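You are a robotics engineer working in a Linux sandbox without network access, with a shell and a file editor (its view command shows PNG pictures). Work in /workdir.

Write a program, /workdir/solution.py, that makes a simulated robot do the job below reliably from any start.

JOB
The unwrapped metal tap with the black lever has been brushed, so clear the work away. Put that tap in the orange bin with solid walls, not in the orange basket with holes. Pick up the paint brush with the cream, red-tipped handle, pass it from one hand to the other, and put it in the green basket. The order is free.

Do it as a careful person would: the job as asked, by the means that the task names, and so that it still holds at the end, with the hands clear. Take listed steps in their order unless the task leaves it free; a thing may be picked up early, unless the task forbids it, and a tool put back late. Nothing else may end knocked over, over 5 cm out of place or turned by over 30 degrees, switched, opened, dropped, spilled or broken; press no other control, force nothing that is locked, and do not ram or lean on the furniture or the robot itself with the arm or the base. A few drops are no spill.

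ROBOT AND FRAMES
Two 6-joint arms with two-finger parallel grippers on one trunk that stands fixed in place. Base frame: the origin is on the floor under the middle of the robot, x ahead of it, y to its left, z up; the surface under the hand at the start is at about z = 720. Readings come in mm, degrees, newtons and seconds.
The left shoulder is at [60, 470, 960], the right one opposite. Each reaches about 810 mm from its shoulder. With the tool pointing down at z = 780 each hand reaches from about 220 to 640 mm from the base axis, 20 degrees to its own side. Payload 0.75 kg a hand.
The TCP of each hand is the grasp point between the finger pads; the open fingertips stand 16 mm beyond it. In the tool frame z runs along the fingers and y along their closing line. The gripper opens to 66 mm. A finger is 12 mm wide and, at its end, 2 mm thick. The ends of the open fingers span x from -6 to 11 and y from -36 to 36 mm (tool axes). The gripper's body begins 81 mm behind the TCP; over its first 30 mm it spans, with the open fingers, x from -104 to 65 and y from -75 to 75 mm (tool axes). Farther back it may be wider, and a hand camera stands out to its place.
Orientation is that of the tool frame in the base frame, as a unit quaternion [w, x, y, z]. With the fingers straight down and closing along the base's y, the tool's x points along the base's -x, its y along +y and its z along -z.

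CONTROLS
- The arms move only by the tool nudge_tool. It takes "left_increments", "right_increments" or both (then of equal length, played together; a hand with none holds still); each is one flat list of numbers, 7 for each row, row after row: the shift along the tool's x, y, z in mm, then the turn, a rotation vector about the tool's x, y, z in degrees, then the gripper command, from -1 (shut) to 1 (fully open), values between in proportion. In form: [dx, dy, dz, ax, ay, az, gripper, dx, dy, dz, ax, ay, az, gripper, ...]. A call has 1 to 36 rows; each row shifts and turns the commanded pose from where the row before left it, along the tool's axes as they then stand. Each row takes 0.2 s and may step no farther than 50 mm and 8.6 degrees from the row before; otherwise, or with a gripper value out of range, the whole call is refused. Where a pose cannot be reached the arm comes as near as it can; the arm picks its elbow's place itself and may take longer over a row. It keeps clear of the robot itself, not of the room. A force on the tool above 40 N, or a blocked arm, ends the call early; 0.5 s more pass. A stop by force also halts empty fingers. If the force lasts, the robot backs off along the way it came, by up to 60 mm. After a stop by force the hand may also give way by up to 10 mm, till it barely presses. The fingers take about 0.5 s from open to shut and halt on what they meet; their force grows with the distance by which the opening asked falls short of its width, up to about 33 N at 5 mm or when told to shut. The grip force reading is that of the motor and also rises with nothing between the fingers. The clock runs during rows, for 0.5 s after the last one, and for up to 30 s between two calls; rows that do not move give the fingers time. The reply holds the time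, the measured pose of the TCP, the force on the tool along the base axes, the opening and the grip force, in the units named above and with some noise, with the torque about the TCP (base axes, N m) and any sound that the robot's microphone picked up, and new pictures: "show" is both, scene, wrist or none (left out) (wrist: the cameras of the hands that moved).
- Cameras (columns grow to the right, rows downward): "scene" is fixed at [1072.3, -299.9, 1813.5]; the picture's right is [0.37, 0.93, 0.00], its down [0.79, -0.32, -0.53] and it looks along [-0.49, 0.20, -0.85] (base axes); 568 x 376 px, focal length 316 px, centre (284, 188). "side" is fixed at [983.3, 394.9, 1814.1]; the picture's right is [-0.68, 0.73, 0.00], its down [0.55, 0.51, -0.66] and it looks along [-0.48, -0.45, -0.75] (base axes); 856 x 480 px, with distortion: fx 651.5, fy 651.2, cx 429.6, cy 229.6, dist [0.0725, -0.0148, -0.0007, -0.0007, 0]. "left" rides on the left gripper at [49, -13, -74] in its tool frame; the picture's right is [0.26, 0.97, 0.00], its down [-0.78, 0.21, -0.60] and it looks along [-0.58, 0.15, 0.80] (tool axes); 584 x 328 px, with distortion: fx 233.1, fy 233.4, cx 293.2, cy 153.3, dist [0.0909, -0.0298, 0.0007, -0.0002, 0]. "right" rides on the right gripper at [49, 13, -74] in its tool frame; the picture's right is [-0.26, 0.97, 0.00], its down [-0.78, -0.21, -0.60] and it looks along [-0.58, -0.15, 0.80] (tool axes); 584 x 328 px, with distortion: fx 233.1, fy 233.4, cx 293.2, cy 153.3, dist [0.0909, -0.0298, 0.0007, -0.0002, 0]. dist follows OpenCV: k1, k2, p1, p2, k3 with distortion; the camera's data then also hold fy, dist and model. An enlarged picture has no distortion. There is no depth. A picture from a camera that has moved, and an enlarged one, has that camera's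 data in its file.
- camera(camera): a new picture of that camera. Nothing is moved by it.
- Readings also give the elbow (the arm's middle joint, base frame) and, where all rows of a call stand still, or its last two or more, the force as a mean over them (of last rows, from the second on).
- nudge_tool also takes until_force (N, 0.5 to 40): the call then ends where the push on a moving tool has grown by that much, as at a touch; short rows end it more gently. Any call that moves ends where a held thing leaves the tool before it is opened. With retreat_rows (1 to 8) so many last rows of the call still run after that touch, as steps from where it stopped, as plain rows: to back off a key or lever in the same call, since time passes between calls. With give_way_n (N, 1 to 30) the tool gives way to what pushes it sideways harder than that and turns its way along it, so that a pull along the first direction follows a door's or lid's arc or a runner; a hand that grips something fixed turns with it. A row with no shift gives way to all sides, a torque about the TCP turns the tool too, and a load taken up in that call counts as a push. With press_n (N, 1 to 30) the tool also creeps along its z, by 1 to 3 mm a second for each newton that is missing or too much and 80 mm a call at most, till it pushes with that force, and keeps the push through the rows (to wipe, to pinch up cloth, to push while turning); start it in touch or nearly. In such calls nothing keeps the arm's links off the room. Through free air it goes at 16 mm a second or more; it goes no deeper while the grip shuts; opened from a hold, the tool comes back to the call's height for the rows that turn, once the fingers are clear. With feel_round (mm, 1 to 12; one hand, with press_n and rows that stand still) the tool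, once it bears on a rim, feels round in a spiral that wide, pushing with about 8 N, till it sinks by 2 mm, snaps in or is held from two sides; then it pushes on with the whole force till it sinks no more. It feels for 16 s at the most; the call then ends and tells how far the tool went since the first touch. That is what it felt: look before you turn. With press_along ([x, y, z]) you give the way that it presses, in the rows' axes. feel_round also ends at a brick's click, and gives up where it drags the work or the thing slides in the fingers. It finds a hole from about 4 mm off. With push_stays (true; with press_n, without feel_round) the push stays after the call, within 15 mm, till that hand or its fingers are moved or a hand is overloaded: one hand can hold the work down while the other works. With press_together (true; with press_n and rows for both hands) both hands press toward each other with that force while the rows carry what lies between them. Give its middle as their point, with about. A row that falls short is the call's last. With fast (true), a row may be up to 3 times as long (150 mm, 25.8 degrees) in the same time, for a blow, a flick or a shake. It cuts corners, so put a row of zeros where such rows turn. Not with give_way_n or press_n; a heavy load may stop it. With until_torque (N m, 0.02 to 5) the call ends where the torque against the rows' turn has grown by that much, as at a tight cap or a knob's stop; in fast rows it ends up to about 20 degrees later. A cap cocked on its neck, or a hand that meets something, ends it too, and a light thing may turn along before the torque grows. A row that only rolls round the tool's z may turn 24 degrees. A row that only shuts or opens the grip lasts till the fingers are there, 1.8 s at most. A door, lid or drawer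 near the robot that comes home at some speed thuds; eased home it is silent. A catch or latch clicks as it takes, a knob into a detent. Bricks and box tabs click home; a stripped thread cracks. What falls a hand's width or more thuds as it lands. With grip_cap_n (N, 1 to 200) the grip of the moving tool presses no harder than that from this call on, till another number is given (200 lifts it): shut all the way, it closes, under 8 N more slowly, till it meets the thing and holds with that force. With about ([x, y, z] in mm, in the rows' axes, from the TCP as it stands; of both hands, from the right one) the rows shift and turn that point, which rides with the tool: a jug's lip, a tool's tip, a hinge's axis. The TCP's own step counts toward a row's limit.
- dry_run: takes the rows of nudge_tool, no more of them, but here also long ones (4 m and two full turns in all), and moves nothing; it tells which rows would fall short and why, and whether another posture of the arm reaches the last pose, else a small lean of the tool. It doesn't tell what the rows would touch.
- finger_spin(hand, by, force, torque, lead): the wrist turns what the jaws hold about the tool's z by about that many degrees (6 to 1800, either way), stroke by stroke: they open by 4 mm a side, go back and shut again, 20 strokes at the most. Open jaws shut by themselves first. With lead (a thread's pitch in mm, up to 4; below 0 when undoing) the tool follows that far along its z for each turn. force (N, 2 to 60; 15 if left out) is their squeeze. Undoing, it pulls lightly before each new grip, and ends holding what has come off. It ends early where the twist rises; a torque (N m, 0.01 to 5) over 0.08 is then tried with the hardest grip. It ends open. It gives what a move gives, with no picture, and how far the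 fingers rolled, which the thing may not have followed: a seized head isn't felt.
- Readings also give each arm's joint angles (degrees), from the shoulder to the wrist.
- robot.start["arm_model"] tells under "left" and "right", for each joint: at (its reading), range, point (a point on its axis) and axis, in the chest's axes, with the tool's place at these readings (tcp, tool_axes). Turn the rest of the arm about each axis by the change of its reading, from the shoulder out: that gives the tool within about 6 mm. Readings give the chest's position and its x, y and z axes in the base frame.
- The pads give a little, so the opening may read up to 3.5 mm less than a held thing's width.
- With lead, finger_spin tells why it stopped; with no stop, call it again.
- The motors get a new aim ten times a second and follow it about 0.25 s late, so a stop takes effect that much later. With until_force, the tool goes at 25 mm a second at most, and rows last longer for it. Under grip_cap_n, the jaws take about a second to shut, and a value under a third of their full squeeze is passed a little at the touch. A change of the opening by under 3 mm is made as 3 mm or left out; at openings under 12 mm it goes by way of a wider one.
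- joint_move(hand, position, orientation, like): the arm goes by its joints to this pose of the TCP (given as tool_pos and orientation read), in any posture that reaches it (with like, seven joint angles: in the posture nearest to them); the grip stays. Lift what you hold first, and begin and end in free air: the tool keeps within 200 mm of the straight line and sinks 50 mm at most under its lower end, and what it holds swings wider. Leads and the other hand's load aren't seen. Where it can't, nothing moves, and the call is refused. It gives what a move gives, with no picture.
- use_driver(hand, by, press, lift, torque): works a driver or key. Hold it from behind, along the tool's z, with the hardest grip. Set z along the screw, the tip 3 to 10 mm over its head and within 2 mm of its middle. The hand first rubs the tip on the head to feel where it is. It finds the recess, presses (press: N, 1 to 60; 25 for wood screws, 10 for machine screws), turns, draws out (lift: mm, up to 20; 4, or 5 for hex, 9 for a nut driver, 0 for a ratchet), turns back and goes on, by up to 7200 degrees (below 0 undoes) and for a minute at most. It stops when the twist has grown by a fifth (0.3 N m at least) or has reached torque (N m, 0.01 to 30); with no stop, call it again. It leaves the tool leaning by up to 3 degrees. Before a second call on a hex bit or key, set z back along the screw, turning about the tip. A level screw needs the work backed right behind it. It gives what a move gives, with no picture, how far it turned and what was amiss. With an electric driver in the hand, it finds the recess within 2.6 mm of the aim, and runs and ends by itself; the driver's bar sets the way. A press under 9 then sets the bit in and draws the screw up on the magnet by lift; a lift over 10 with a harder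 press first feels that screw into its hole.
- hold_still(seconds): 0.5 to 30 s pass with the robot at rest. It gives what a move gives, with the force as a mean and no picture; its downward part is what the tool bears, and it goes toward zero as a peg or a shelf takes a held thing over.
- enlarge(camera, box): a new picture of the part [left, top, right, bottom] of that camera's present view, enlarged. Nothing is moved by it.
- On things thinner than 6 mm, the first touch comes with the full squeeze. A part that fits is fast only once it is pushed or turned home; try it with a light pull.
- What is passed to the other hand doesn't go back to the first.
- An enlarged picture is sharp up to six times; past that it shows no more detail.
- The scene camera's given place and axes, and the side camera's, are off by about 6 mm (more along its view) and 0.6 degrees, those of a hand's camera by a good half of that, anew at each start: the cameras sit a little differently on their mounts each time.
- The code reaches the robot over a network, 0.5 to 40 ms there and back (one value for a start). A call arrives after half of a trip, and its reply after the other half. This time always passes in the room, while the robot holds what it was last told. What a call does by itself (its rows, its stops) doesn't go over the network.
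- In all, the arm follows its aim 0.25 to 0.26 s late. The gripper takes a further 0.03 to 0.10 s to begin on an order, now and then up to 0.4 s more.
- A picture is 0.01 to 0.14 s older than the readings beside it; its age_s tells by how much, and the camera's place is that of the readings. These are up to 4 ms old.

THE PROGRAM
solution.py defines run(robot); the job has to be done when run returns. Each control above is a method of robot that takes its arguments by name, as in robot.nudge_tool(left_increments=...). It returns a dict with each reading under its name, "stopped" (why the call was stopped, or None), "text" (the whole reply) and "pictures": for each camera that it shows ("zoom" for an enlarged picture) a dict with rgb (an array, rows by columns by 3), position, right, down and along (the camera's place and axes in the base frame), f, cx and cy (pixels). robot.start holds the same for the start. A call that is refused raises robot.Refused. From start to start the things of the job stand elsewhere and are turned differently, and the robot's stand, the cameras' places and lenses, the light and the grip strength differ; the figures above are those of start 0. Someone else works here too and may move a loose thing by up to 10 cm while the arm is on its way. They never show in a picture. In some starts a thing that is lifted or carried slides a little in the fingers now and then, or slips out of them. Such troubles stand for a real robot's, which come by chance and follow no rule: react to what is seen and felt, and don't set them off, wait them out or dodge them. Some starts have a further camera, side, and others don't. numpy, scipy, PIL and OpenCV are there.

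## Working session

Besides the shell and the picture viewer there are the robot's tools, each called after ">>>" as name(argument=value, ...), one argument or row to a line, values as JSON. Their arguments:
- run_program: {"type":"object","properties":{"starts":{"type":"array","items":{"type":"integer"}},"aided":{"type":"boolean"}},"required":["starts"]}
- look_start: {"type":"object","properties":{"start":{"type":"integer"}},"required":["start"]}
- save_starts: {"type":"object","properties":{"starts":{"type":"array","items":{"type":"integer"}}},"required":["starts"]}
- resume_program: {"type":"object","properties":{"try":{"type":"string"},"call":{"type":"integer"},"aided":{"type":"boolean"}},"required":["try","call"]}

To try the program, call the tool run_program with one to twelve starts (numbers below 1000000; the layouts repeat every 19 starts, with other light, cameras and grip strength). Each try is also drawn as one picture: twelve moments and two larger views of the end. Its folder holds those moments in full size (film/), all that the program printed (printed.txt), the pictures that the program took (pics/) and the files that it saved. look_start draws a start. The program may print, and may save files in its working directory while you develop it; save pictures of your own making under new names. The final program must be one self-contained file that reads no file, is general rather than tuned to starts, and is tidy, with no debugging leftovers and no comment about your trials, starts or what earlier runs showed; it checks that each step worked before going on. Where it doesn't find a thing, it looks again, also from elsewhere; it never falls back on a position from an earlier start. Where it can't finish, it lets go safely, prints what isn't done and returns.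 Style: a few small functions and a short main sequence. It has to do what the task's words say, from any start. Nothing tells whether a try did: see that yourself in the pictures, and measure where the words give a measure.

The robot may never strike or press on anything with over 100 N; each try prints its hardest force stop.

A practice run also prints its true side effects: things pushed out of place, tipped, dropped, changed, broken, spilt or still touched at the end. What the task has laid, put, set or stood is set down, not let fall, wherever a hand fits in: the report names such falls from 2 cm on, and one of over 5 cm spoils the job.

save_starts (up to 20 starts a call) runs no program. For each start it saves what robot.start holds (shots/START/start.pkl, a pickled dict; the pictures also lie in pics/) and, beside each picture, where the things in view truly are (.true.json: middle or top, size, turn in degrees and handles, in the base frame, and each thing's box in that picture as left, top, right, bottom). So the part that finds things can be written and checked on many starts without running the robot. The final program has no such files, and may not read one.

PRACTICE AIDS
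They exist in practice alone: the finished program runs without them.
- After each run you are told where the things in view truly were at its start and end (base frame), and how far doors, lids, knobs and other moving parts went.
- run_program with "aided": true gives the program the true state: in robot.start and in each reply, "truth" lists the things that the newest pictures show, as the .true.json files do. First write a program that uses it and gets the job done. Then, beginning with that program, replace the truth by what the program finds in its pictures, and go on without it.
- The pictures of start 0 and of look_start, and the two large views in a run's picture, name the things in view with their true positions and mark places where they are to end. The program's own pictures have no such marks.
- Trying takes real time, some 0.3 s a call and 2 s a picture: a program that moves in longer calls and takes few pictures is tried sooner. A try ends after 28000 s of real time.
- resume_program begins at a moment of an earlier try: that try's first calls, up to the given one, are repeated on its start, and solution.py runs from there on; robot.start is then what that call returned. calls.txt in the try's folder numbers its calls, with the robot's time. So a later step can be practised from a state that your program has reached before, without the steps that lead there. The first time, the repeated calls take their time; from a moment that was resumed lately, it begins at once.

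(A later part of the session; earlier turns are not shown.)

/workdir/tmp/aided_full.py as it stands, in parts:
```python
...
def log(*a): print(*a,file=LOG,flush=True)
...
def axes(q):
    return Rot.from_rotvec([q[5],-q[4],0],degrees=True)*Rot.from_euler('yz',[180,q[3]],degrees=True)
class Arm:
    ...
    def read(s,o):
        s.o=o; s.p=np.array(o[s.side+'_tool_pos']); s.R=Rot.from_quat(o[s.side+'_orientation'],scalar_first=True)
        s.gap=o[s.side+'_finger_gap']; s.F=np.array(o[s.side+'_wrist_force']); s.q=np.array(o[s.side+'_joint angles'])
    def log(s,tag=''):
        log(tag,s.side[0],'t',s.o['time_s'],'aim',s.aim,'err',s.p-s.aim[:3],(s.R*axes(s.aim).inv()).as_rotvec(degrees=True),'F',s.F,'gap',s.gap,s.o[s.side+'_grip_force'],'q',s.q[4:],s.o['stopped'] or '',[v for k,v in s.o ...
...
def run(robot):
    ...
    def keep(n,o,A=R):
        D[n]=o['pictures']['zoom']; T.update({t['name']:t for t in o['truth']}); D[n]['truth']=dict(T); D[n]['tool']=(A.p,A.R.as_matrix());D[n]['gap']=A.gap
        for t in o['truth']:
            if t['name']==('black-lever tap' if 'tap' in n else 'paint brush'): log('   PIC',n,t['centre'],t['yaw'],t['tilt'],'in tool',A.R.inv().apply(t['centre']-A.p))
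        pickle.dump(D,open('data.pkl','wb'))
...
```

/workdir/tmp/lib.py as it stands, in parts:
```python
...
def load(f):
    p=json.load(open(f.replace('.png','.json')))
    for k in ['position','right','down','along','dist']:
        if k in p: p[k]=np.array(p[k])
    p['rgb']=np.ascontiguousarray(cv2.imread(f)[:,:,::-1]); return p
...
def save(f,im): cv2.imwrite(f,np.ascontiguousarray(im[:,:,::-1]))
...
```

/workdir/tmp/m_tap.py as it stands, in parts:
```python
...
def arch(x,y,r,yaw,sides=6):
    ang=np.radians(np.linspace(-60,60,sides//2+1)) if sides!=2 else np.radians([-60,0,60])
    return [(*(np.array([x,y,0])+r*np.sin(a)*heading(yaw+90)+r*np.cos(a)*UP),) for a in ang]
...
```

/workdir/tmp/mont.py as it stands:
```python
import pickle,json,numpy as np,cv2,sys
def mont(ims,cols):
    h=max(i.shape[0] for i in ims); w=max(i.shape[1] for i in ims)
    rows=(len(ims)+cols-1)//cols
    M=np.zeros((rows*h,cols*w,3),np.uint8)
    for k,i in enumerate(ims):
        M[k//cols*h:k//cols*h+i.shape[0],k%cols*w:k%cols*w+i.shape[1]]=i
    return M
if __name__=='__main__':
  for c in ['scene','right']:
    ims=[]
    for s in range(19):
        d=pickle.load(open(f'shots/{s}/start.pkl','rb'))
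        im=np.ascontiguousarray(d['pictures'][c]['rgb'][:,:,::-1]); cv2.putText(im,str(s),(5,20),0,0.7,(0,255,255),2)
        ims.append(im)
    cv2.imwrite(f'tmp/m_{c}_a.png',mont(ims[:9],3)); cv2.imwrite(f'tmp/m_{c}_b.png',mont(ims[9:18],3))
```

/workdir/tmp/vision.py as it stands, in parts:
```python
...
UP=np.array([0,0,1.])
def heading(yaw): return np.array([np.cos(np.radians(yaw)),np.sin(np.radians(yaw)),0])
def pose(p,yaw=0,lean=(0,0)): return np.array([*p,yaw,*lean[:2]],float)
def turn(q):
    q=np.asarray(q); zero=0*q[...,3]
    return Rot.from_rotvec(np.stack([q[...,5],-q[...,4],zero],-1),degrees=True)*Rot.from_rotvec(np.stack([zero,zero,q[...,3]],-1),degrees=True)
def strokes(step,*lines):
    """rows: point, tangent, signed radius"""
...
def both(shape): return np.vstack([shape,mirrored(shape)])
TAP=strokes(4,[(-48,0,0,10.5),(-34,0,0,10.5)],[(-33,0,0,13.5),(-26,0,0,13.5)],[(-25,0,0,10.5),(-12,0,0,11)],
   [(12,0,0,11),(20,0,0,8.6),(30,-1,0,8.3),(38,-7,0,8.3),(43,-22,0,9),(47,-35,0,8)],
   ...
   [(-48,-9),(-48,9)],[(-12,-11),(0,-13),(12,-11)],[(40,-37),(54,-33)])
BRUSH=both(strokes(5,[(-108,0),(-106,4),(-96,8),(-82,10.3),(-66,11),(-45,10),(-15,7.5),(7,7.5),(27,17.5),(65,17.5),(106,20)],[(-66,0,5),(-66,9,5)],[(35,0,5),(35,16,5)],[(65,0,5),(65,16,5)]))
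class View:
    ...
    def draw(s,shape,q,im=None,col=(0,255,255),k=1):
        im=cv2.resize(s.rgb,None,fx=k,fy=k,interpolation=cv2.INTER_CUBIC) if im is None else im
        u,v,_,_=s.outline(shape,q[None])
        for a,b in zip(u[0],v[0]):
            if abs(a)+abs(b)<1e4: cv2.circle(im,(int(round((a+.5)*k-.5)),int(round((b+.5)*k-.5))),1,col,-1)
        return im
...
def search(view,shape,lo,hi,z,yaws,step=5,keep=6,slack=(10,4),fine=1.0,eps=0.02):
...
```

View /workdir/tmp/a.png

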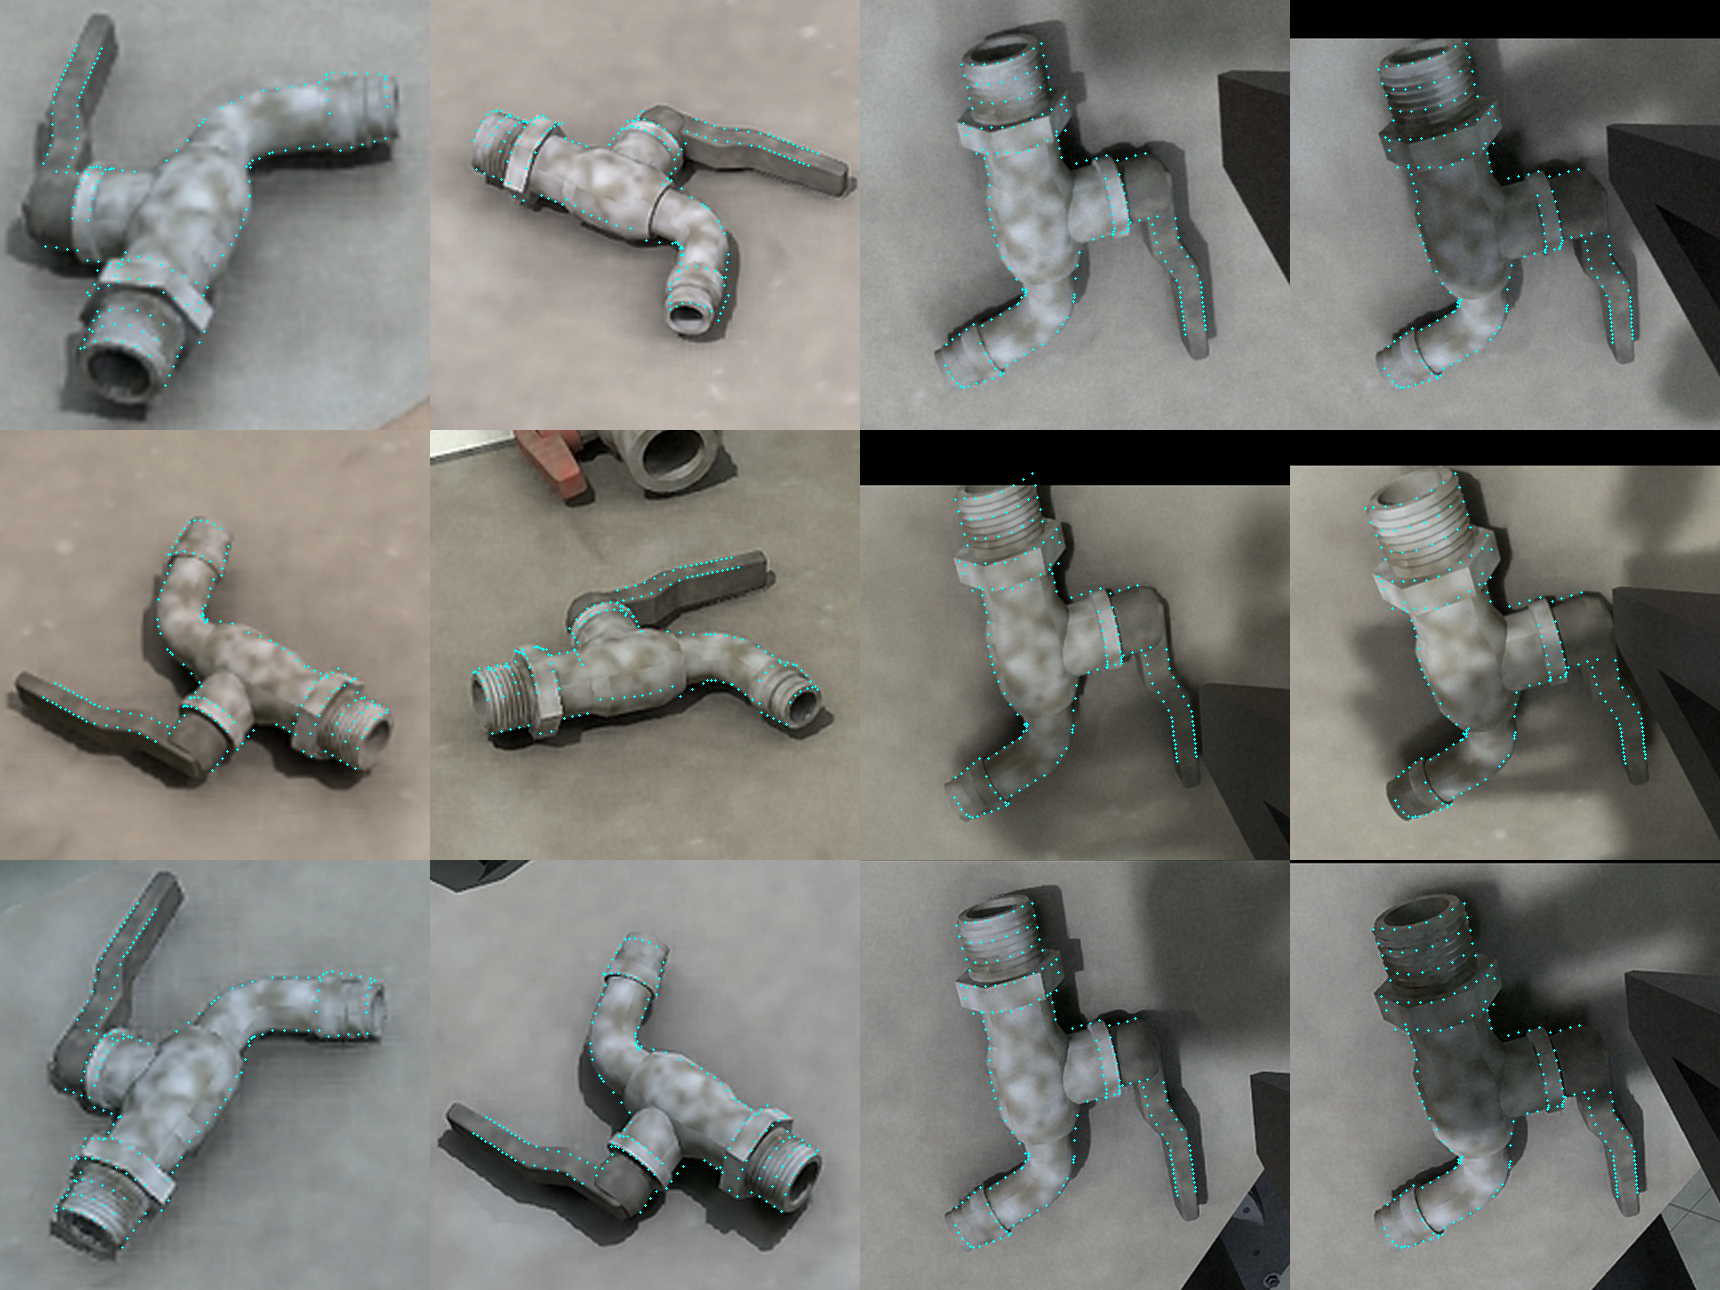

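```bash
cd /workdir/tmp && python - <<'EOF'
s=open('vision.py').read()
a=s.index('TAP=strokes'); b=s.index('BRUSH=both')
s=s[:a]+'''def arch(x,y,r,yaw,corners=4):
    return [(x,y,0)+r*np.sin(a)*heading(yaw+90)+r*np.cos(a)*UP for a in np.radians(np.linspace(-60,60,corners))]
def tilted(S,lean):
    R=turn(pose([0,0,0],0,lean)); return np.hstack([R.apply(S[:,:3]),R.apply(S[:,3:6]),S[:,6:]]).astype(np.float32)
TAP0=strokes(3,[(-48,0,0,10.3),(-33,0,0,10.3)],[(-33,0,0,13.5),(-26,0,0,13.5)],[(-24,0,0,10.1),(-14,0,0,10.1)],
   [(-14,-10.1),(-3,-12.6),(5,-12.6),(14,-11.1)],[(14,0,0,11.1),(26,0,0,7.4),(30,-1,0,7.4),(36.4,-6.6,0,7.4),(42.6,-22,0,7.4)],[(42.6,-22,0,9.4),(47,-35,0,7.5)],
   [(0,13,0,10.8),(0,24,0,10.8)],[(0,24,0,8.8),(0,35,0,8.8)],
   *[[(8,34.4+s,5),(17.5,35+s,5),(32,40+s,5),(59,40.6+s,5)] for s in (-3,3)],
   *[arch(x,0,10.3,0) for x in (-48,-43,-38)],arch(-33,0,15,0,3),arch(-26,0,15,0,3),arch(0,20,11.4,90),arch(0,24,11.4,90),arch(42.6,-22,9.4,-71),arch(47,-35,7.5,-71))
TAP=tilted(TAP0,(-4.5,-4))
'''+s[b:]
open('vision.py','w').write(s)
EOF
cat > t_tap.py <<'EOF'
from lib import *
from vision import *
import time,sys
def bench(keys,**kw):
  for k in keys:
    out=[]; t0=time.time()
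    for f in sorted(glob.glob('../runs/007_*/data.pkl')):
        D=DD[f]
        if k not in D: continue
        v=View(D[k]); t=D[k]['truth']['black-lever tap']; c=t['centre']-1.6*heading(t['yaw'])+6.5*heading(t['yaw']+90)
        m=np.array(D[k]['truth']['ball valve']['centre']) if 'valve' in k else c
        w=70 if k=='tap_wide' else 35
        lo,hi=((240,-480),(560,-120)) if k in('scene_a','side_a','survey') else (m[:2]-w,m[:2]+w)
        r=search(v,TAP,lo,hi,733,np.arange(0,360,10),**kw)
        good=lambda q:np.linalg.norm((q[:3]-c)[:2])<50 and abs((q[3]-t['yaw']+180)%360-180)<15
        out.append('%2d/%2d'%(100*max([s for s,q in r if good(q)]+[0]),100*max([s for s,q in r if not good(q)]+[0])))
    print('%-10s'%k,' '.join(out),'%.1fs'%((time.time()-t0)/12))
DD={f:pickle.load(open(f,'rb')) for f in glob.glob('../runs/007_*/data.pkl')}
K=['scene_a','side_a','survey','tap_wide','tap_zoom','tap_near','valve_zoom']
if __name__=='__main__':
  for kw in [dict(fine=.5),dict(fine=.5,eps=.007)]:
    print(kw); bench(K,**kw)
EOF
python t_tap.py
```

```text
{'fine': 0.5}
scene_a    50/27 60/26 58/26 58/27 59/24 52/28 54/26 52/28 57/24 42/28 52/26 59/32 0.8s
side_a     56/31 62/33 68/26 56/37 53/31 55/20 59/24 48/35 56/28 60/22 58/24 50/35 0.8s
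survey     46/37 46/36  0/37 51/38 51/39  0/34  0/38  0/40 48/34 48/35  0/37  0/39 0.7s
tap_wide   49/25 52/20 57/21 57/21 65/19 46/17 58/34 59/26 52/25 50/24 45/21 56/25 0.3s
tap_zoom   60/26 60/18 68/22 65/21 72/22 60/19 67/25 70/22 62/28 60/23 60/27 68/30 0.2s
tap_near   64/22 63/23 69/24 61/25 57/25 54/22 63/30 71/26 37/27 53/26 50/28 63/25 0.2s
valve_zoom  0/21  0/24  0/28  0/24  0/24  0/27  0/21  0/23  0/27  0/28  0/25  0/24 0.2s
{'fine': 0.5, 'eps': 0.007}
scene_a    59/32 69/31 68/28 55/31 69/29 61/35 64/32 60/38 66/30 50/33 64/36 69/38 0.7s
side_a     68/38 73/39 79/30 67/43 63/39 65/30 69/29 57/40 66/31 70/28 68/27 60/41 0.8s
survey     54/44 55/43  0/43 59/43  0/46  0/41  0/44  0/42  0/40 56/40  0/43  0/47 0.7s
tap_wide   59/31 63/29 67/24 68/28 77/27 56/22 60/41 67/32 64/32 61/32 54/23 67/30 0.4s
tap_zoom   70/29 72/24 79/26 77/30 85/26 71/26 78/36 80/28 74/37 72/30 71/31 79/28 0.3s
tap_near   75/28 73/29 79/36 71/32 67/33 64/27 74/36 81/33 65/33 63/31 42/35 74/32 0.3s
valve_zoom  0/26  0/30  0/33  0/25  0/29  0/32  0/28  0/28  0/33  0/34  0/32  0/30 0.3s
```

```bash
cd /workdir/tmp && python -c "
from lib import *
ims=[]
for f in sorted(glob.glob('../runs/007_*/data.pkl'))[:4]:
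    D=pickle.load(open(f,'rb'))
    for k in ['brush_near','offer','pass0','passz0','passz1','passz2']:
        im=D[k]['rgb']; w=im.shape[1]; ims.append(im[:,w//2-145:w//2+145])
save('a.png',mont(ims,6))
"
```

```text
(no output)
```

View /workdir/tmp/a.png

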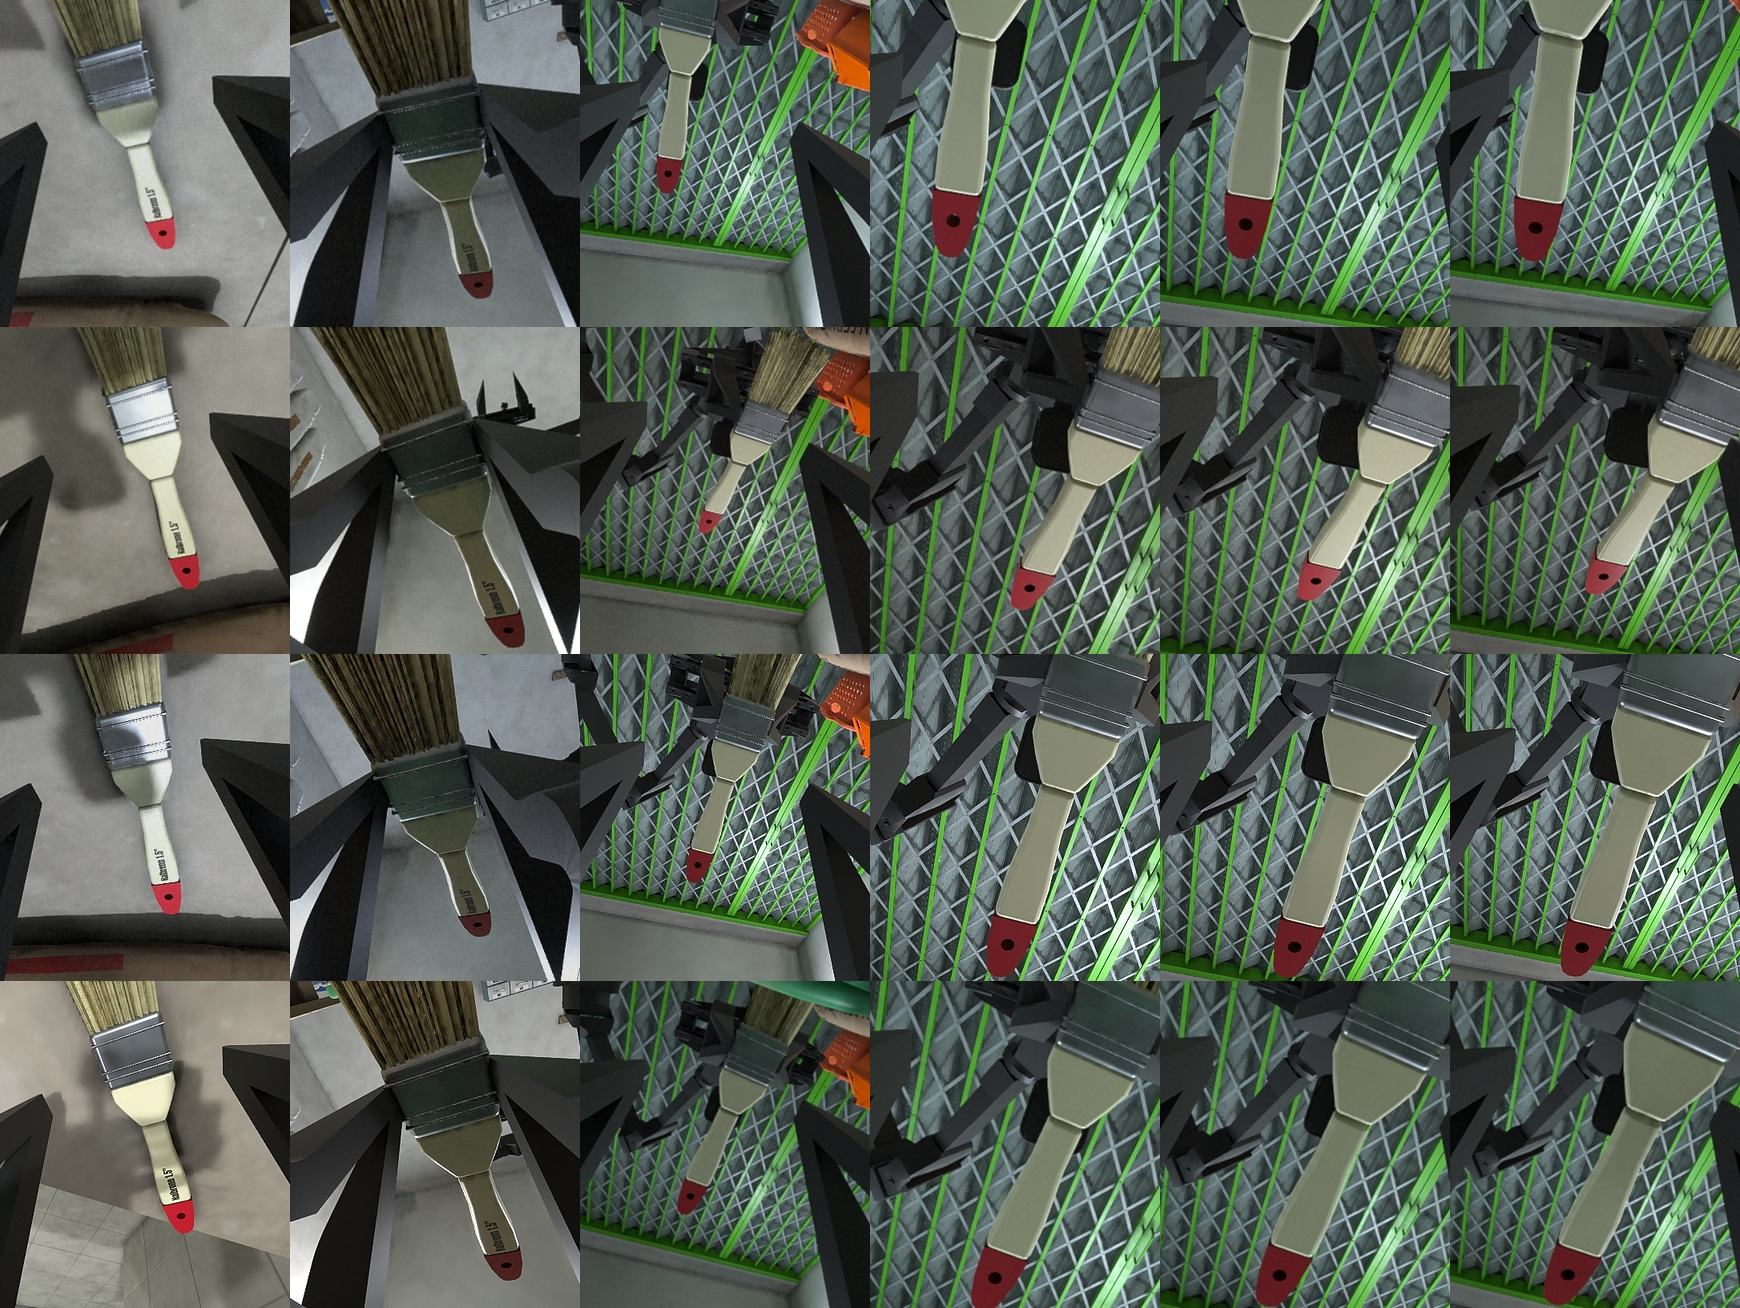

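```bash
cd /workdir/tmp && python -c "
from lib import *
ims=[]
for f in sorted(glob.glob('../runs/007_*/data.pkl'))[3:5]:
    D=pickle.load(open(f,'rb'))
    for k in ['bin_a','bin_b','fingers_right','basket_a','basket_b','fingers_left']:
        ims.append(D[k]['rgb'])
save('a.png',mont(ims,3))
"
```

```text
(no output)
```

View /workdir/tmp/a.png

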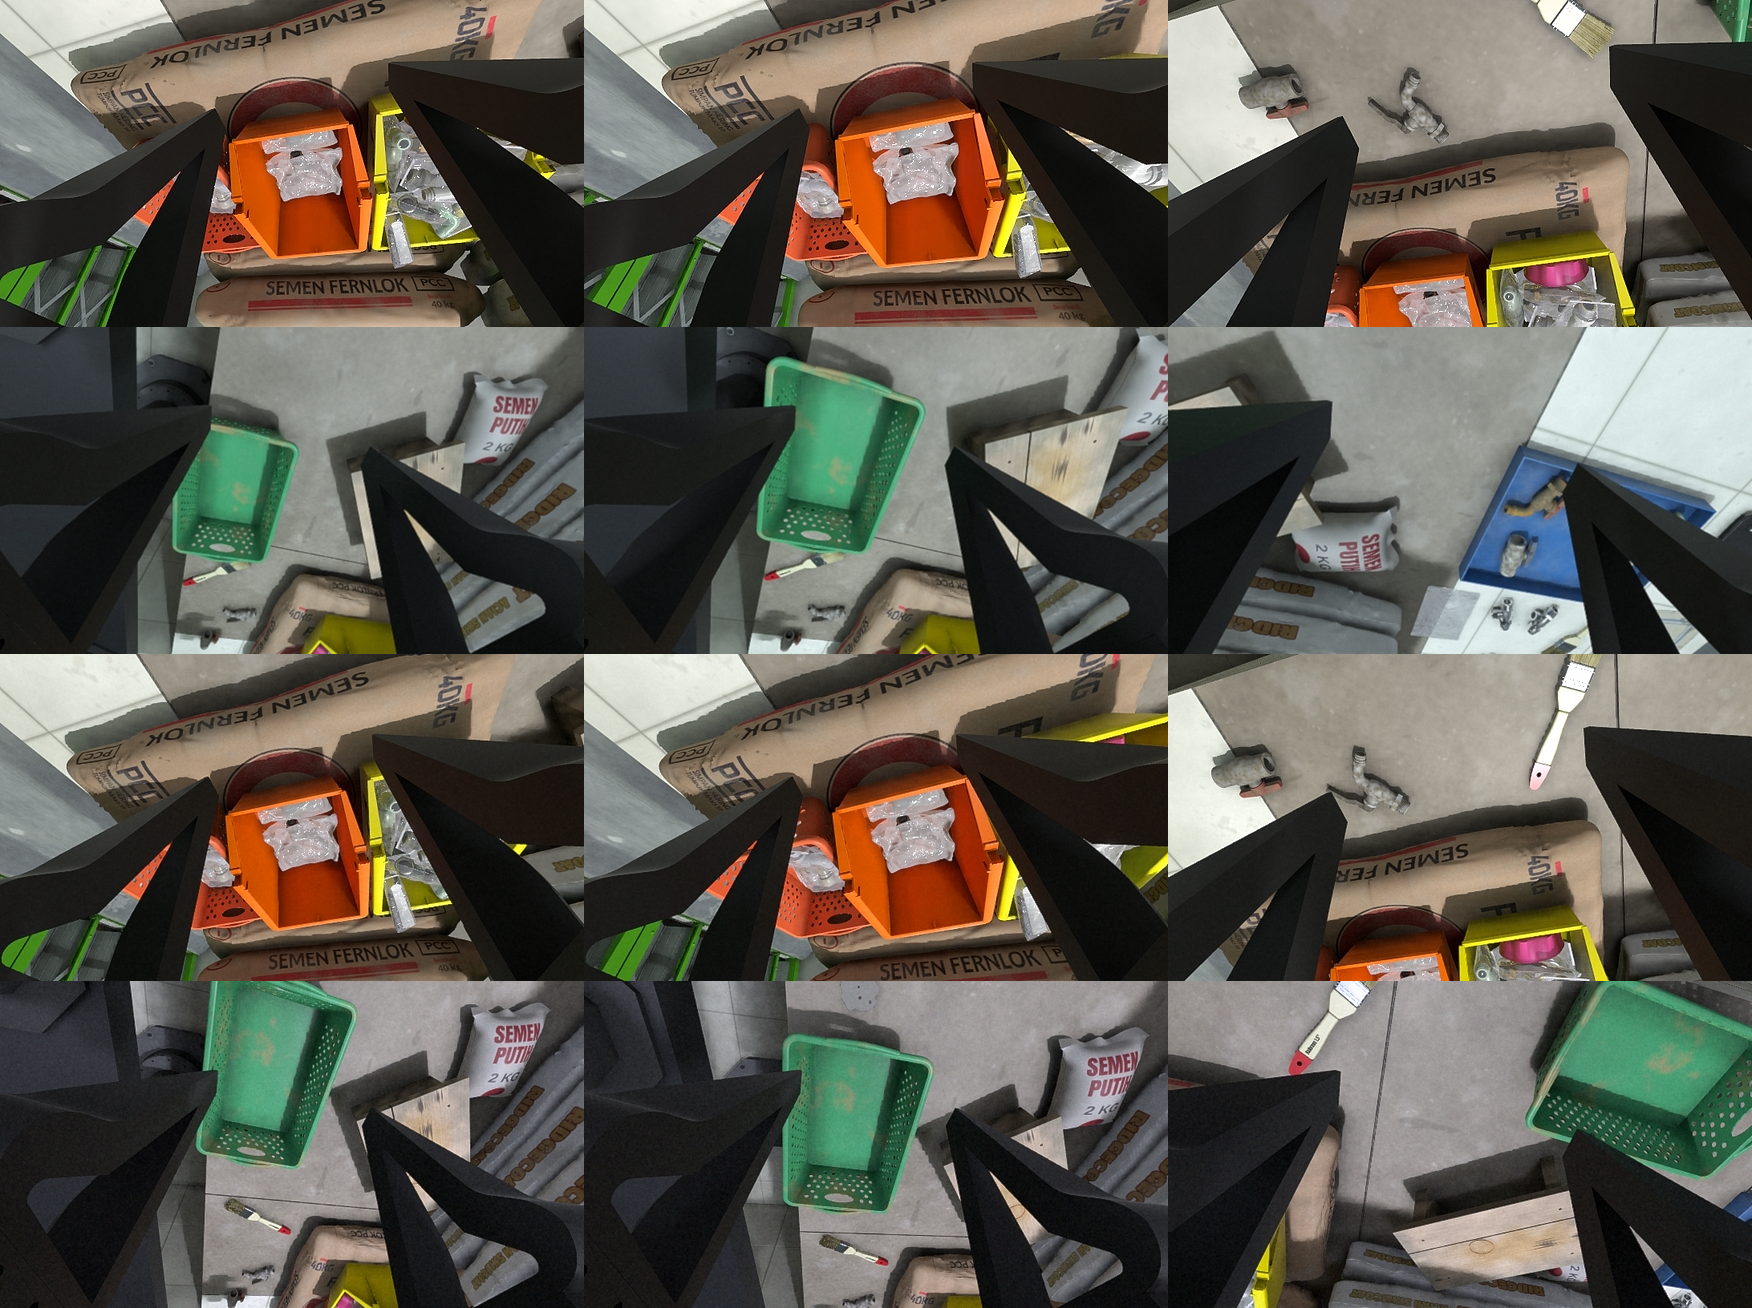

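```bash
cd /workdir/tmp && cat > see.py <<'EOF'
from dataclasses import dataclass

import cv2
import numpy as np
from scipy.spatial.transform import Rotation as Rot

TABLE = 720.0
UP = np.array([0.0, 0.0, 1.0])
RNG = np.random.default_rng(0)


# ---------------------------------------------------------------- poses
# A pose is [x, y, z, yaw, lean x, lean y] in mm and degrees. Without lean a thing lies level and a
# hand points down; the lean swings the fingers toward the base's x and y.

def pose(place, yaw=0.0, lean=(0.0, 0.0)):
    return np.array([*place[:3], yaw, *lean[:2]], float)


def heading(yaw):
    return np.array([np.cos(np.radians(yaw)), np.sin(np.radians(yaw)), 0.0])


def lean_of(q):
    return Rot.from_rotvec(q[..., [5, 4, 3]] * [1, -1, 0], degrees=True)


def turn_of(q):
    return lean_of(q) * Rot.from_rotvec(q[..., 3:4] * UP, degrees=True)


def angle(degrees):
    return (degrees + 180) % 360 - 180


def beside(q, offset, yaw=0.0, lean=0.0):
    """The pose at an offset (ahead, left, up) from q, turned by yaw and leaning ahead."""
    place = q[:3] + turn_of(pose(q, q[3])).apply(offset)
    return pose(place, q[3] + yaw, lean * heading(q[3] + yaw))


# ---------------------------------------------------------------- what the things look like

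def edges(spacing, *lines):
    """Samples [point, direction, radius] along lines of (x, y, z); with a radius, a line is a tube."""
    rows = []
    for line in lines:
        line = np.array([[*corner, 0][:4] for corner in line], float)
        for a, b in zip(line, line[1:]):
            length = np.linalg.norm((b - a)[:3])
            count = max(1, round(length / spacing))
            for *point, radius in np.linspace(a, b, 2 * count + 1)[1::2]:
                rows += [[*point, *(b - a)[:3] / length, side] for side in {radius, -radius}]
    return np.array(rows)


def arch(x, y, radius, yaw, corners=4):
    """The upper part of a ring round a tube that runs along yaw."""
    return [(x, y, 0) + radius * (np.sin(a) * heading(yaw + 90) + np.cos(a) * UP)
            for a in np.radians(np.linspace(-60, 60, corners))]


def tipped(shape, lean):
    turn = lean_of(pose(UP, 0, lean))
    return np.hstack([turn.apply(shape[:, :3]), turn.apply(shape[:, 3:6]), shape[:, 6:]])


def and_mirrored(shape):
    return [shape, shape * [1, -1, 1, 1, -1, 1, 1]]


@dataclass
class Thing:
    name: str
    shapes: list
    size: float
    grain: float
    hue: tuple = None
    spots: list = ()


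class View:
    def __init__(self, picture, pivot=None):
        self.rgb, self.f = picture["rgb"], float(picture["f"])
        self.centre = float(picture["cx"]) - 0.5, float(picture["cy"]) - 0.5
        self.eye = np.array(picture["position"], float)
        self.axes = np.array([picture[name] for name in ("right", "down", "along")], float)

    def edge_field(self, blur):
        """For each pixel, how clear an edge is there, as a vector at twice the edge's angle."""
        smooth = cv2.GaussianBlur(np.log(self.rgb.astype(np.float32) + 20), (0, 0), blur)
        down, right = np.gradient(smooth * blur, axis=(0, 1))
        doubled = ((right + 1j * down) ** 2).mean(2)
        strength = np.sqrt(abs(doubled)) + 1e-9
        field = doubled / strength / (cv2.GaussianBlur(strength, (0, 0), 2 * blur) + 0.015)
        return np.dstack([field.real, field.imag]).astype(np.float32)

    def tint(self, hue, width):
        """For each pixel, how much it has this hue, from 0 to 1."""
        smooth = cv2.GaussianBlur(self.rgb.astype(np.float32) + 10, (0, 0), 1.5)
        hsv = cv2.cvtColor(smooth, cv2.COLOR_RGB2HSV)
        return np.exp(-(angle(hsv[..., 0] - hue) / width) ** 4) * np.clip(hsv[..., 1] / 0.3 - 0.4, 0, 1)

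    def project(self, shape, poses):
        """Columns, rows and normals in the picture of a shape's edges, one line for each pose."""
        turn = (self.axes @ turn_of(poses).as_matrix()).astype(np.float32)
        place = ((poses[:, :3] - self.eye) @ self.axes.T).astype(np.float32)
        shape = shape.astype(np.float32)
        point = [turn[:, i] @ shape[:, :3].T + place[:, i, None] for i in range(3)]
        along = [turn[:, i] @ shape[:, 3:6].T for i in range(3)]
        normal = [along[i - 2] * point[i - 1] - along[i - 1] * point[i - 2] for i in range(3)]
        out = shape[:, 6] / np.sqrt(sum(n * n for n in normal) + 1e-6)
        x, y, z = (p + out * n for p, n in zip(point, normal))
        scale = self.f / np.maximum(z, 1)
        return x * scale + self.centre[0], y * scale + self.centre[1], normal[0], normal[1]

    def edge_score(self, field, shape, poses):
        u, v, nx, ny = self.project(shape, poses)
        found = cv2.remap(field, u, v, cv2.INTER_LINEAR)
        agree = found[..., 0] * (nx * nx - ny * ny) + found[..., 1] * 2 * nx * ny
        return (agree / (nx * nx + ny * ny + 1e-6)).mean(1)

    def tint_score(self, tint, spots, poses):
        spots = np.array(spots, float)
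        u, v, _, _ = self.project(np.pad(spots[:, :3], ((0, 0), (0, 4))), poses)
        return cv2.remap(tint, u, v, cv2.INTER_LINEAR) @ spots[:, 3] / (spots[:, 3] > 0).sum()


def climb(rate, q, spread, rounds=10, count=240):
    """A pose near q that rates highest, by drawing poses round the best of the last draw."""
    cloud = q + RNG.standard_normal((count, 6)) * spread
    for _ in range(rounds):
        best = cloud[np.argsort(-rate(cloud))[:count // 6]]
        steps, q = best - q, best.mean(0)
        cloud = q + RNG.standard_normal((count, len(best))) @ steps / len(best) ** 0.5
    return q


def peaks(rate, guess, reach, cell, count=6):
    """The best few separate poses on a grid round the guess."""
    ticks = [np.arange(-(r // c), r // c + 1) * c for r, c in zip(reach, cell)]
    grid = guess + np.stack(np.meshgrid(*ticks), -1).reshape(-1, 6)
    scores = np.concatenate([rate(grid[i:i + 1000]) for i in range(0, len(grid), 1000)])
    for _ in range(count):
        best = grid[scores.argmax()]
        scores[(abs(grid - best) < 2.5 * cell).all(1)] = -np.inf
        yield best


def match(view, thing, guess, reach):
    """Score and pose of the thing's best fit; reach tells how far off each part of the guess may be."""
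    reach = np.array(reach, float)[[0, 1, 2, 3, 4, 4]]
    grain = thing.grain * view.f / np.linalg.norm(guess[:3] - view.eye)
    sharp = view.edge_field(max(grain / 10, 0.7))
    rough, medium = (cv2.GaussianBlur(sharp, (0, 0), grain * k) for k in (0.45, 0.2))
    tint = thing.hue and view.tint(*thing.hue)
    cell = thing.grain * np.array([1, 1, 4, 110 / thing.size, 6, 6])
    spread = np.minimum(reach, cell) * 0.6
    fits = []
    for shape in thing.shapes:
        def rate(field, skip=1):
            return lambda poses: (view.edge_score(field, shape[::skip], poses)
                                  + (0.2 * view.tint_score(tint, thing.spots, poses) if thing.hue else 0)
                                  - 0.02 * (((poses - guess) / reach)[:, [2, 4, 5]] ** 2).sum(1))
        for q in peaks(rate(rough, 3), guess, reach, cell):
            q = climb(rate(rough), q, spread)
            for _ in range(2):
                fit = climb(rate(sharp), climb(rate(medium), q, spread * 0.7), spread * 0.35)
                fits.append((rate(sharp)(fit[None])[0], fit, shape))
    return sorted(fits,key=lambda fit: -fit[0])
EOF
cat > dev.py <<'EOF'
from lib import mont,save,pickle,glob,np,cv2
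import see,time,sys
from see import *
def crop(v,shape,q,size=290,margin=1.25):
    u,w,_,_=v.project(shape,q[None]); u,w=u[0],w[0]
    H,W=v.rgb.shape[:2]; uu=np.clip(u,0,W); ww=np.clip(w,0,H)
    c=np.array([uu.max()+uu.min(),ww.max()+ww.min()])/2; h=max(np.ptp(uu),np.ptp(ww),20)*margin; k=size/h
    M=np.array([[k,0,size/2-k*c[0]],[0,k,size/2-k*c[1]]]); im=cv2.warpAffine(v.rgb,M,(size,size),flags=cv2.INTER_CUBIC)
    for a,b in zip(u,w):
        if abs(a)+abs(b)<1e4: cv2.circle(im,(int(round(k*(a-c[0])+size/2)),int(round(k*(b-c[1])+size/2))),1,(0,255,255),-1)
    return im
DD={f[12:19]:pickle.load(open(f,'rb')) for f in sorted(glob.glob('../runs/007_*/data.pkl'))}
D6={f[12:19]:pickle.load(open(f,'rb')) for f in sorted(glob.glob('../runs/006_*/data.pkl'))}
FLIP=np.diag([-1,1,-1.])
def inhand(pic):
    v=View(pic); p,R=pic['tool']; R=R@FLIP; v.eye=(v.eye-p)@R; v.axes=v.axes@R; return v
def fixed_edges(spacing):
    NS=[]
    def f(*lines):
        rows=[];k=0
        for line in lines:
            line=np.array([[*c,0][:4] for c in line],float)
            for a,b in zip(line,line[1:]):
                length=np.linalg.norm((b-a)[:3])+1e-6
                if len(NS)<=k: NS.append(max(1,round(length/spacing)))
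                for *p,r in np.linspace(a,b,2*NS[k]+1)[1::2]: rows+=[[*p,*(b-a)[:3]/length,s] for s in {r,-r}]
                k+=1
        return np.array(rows)
    return f
def tune(model,P,obs,steps=(1,-1,.3,-.3),its=6,frozen=()):
    # obs: [view,field,q,guess,reach]
    P=dict(P)
    def total(P):
        S=model(**P); return np.mean([o[0].edge_score(o[1],S,o[2][None])[0] for o in obs])
    for it in range(its):
        cur=total(P)
        for k in P:
            if k in frozen: continue
            for d in steps:
                Q=dict(P); Q[k]+=d; s=total(Q)
                if s>cur+1e-4: P,cur=Q,s
        S=model(**P)
        for o in obs:
            v,F,q,g,r=o; r=np.array(r,float)[[0,1,2,3,4,4]]
            o[2]=climb(lambda c:v.edge_score(F,S,c)-.01*(((c-g)/r)[:,[2,4,5]]**2).sum(1),q,np.minimum(r/2,[1,1,2,1,1,1]),12)
        print(it,len(obs),'%.3f %.3f'%(cur,total(P)),end=' | ')
    print(); print({k:round(v,1) for k,v in P.items()})
    return P
EOF
cat > m_brush.py <<'EOF'
from dev import *
E=fixed_edges(4)
P=dict(x0=-108,w0=3,x1=-104,w1=6,x2=-86,w2=9.3,x3=-66,w3=11,x4=-48,w4=10.3,x5=-15,w5=7.5,x6=7,w6=7.5,x7=27,w7=17.5,x8=35,x9=65,w9=17.5,w10=20,zt=3,zh=3,zs=3,zf=4,zb=3,zx=5,hx=-82,hr=3)
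def model(x0,w0,x1,w1,x2,w2,x3,w3,x4,w4,x5,w5,x6,w6,x7,w7,x8,x9,w9,w10,zt,zh,zs,zf,zb,zx,hx,hr):
    return np.vstack(and_mirrored(E([(x0,0,zt),(x0,w0,zt),(x1,w1,zt),(x2,w2,zt),(x3,w3,zh),(x4,w4,zh),(x5,w5,zh),(x6,w6,zs),(x7,w7,zs),(x8,w9,zf),(x9,w9,zf),(100,w10,zb)],
      [(x3,0,zx),(x3,10,zx)],[(x6,0,zx),(x6,7,zx)],[(x8,0,zx),(x8,16,zx)],[(x9,0,zx),(x9,16,zx)],[(hx-hr,0,zx),(hx-hr/2,hr*.87,zx),(hx+hr/2,hr*.87,zx),(hx+hr,0,zx)])))
SP=[(-72,4,4,1),(-72,-4,4,1),(-92,0,4,1),(-100,0,4,1),(-55,0,4,-1),(-80,22,0,-1),(-80,-22,0,-1)]
T=Thing('b',[model(**P)],110,5,(355,22),SP)
obs=[];ks=[]
for n,D in DD.items():
    for k in ['scene_b','side_b','brush_zoom','brush_near','pass0','passz0','pass2','passz2']:
        t=D[k]['truth']['paint brush']
        if 'pass' in k:
            v=inhand(D[k]); p,R=D[k]['tool']; g=pose((D[k]['other'][0]+[0,5,46]-p)@R@FLIP,180); r=[50,50,40,16,20]
        else:
            v=View(D[k]); g=pose(t['centre'],t['yaw']); r=[45,45,15,6,6] if 'brush' in k else [45,45,4,6,1.5]
        s,q,_=match(v,T,g,r)[0]; print('%2d'%(s*100),end=' ')
        if s>.45: obs.append([v,v.edge_field(max(.7,.5*v.f/np.linalg.norm(q[:3]-v.eye))),q,g,r]); ks.append(k)
    print(n)
P=tune(model,P,obs)
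for k in sorted(set(ks)):
    e=np.array([o[2]-o[3] for o,kk in zip(obs,ks) if kk==k]); print(k,e.mean(0),e.std(0))
save('a.png',mont([crop(o[0],model(**P),o[2],430,1.1) for o in obs[8:20]],4))
EOF
time python m_brush.py
```

```text
122 126 101 105 90 89 85 84 start38
122 119 110 113 116 119 107 107 start39
125 102 101 112 104 94 97 93 start40
120 109 119 117 101 95 91 92 start41
119 117 110 115 103 87 84 83 start42
120 84 118 115 109 100 102 98 start43
135 113 121 118 88 85 78 77 start44
120 119 122 115 98 97 90 91 start45
111 116 116 117 91 87 88 87 start46
112 124 109 111 108 99 93 95 start47
120 108 115 112 100 95 87 86 start48
120 106 118 119 112 102 102 97 start49
0 96 0.907 0.934 | 1 96 0.941 0.946 | 2 96 0.947 0.947 | 3 96 0.948 0.948 | 4 96 0.949 0.949 | 5 96 0.949 0.949 | 
{'x0': -107.1, 'w0': 1.7, 'x1': -103.7, 'w1': 6.3, 'x2': -87.3, 'w2': 10.0, 'x3': -65.7, 'w3': 11.3, 'x4': -44.4, 'w4': 10.9, 'x5': -15, 'w5': 7.8, 'x6': 6.7, 'w6': 7.5, 'x7': 27.3, 'w7': 17.5, 'x8': 35, 'x9': 65, 'w9': 17.5, 'w10': 20, 'zt': 3.9, 'zh': 2.7, 'zs': 3.3, 'zf': 4, 'zb': 3, 'zx': 4.7, 'hx': -82.6, 'hr': 4}
brush_near [ 0.7  0.2 -5.6 -0.9 -0.1  0.3] [7.  5.5 5.1 1.9 3.7 2.1]
brush_zoom [ 0.4  0.7 -8.9 -1.   0.5 -0.5] [9.7 6.3 5.5 1.5 4.1 2. ]
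pass0 [ 5.7 -2.7  4.4 -1.7  2.9  0.1] [15.4 28.9 12.6  2.9  4.4  4.3]
pass2 [ 2.7 -2.   7.1 -2.3  2.8 -0.3] [15.5 25.  11.3  2.7  4.6  5.3]
passz0 [ 3.  -2.4  7.8 -1.9  2.4 -0.3] [17.4 28.7 12.2  2.9  4.1  4.6]
passz2 [ 2.5 -1.9  7.4 -2.2  2.7 -0. ] [16.2 25.3 11.2  2.6  4.4  4.6]
scene_b [-7.4 -2.6 -1.5  0.1 -0.1 -0.7] [8.1 8.3 2.1 0.4 0.9 0.9]
side_b [-2.9 -1.1 -1.6 -0.1  0.  -0.3] [4.1 5.7 1.3 0.5 0.8 1.5]
real	1m37.608s
user	1m36.798s
sys	0m0.851s
```

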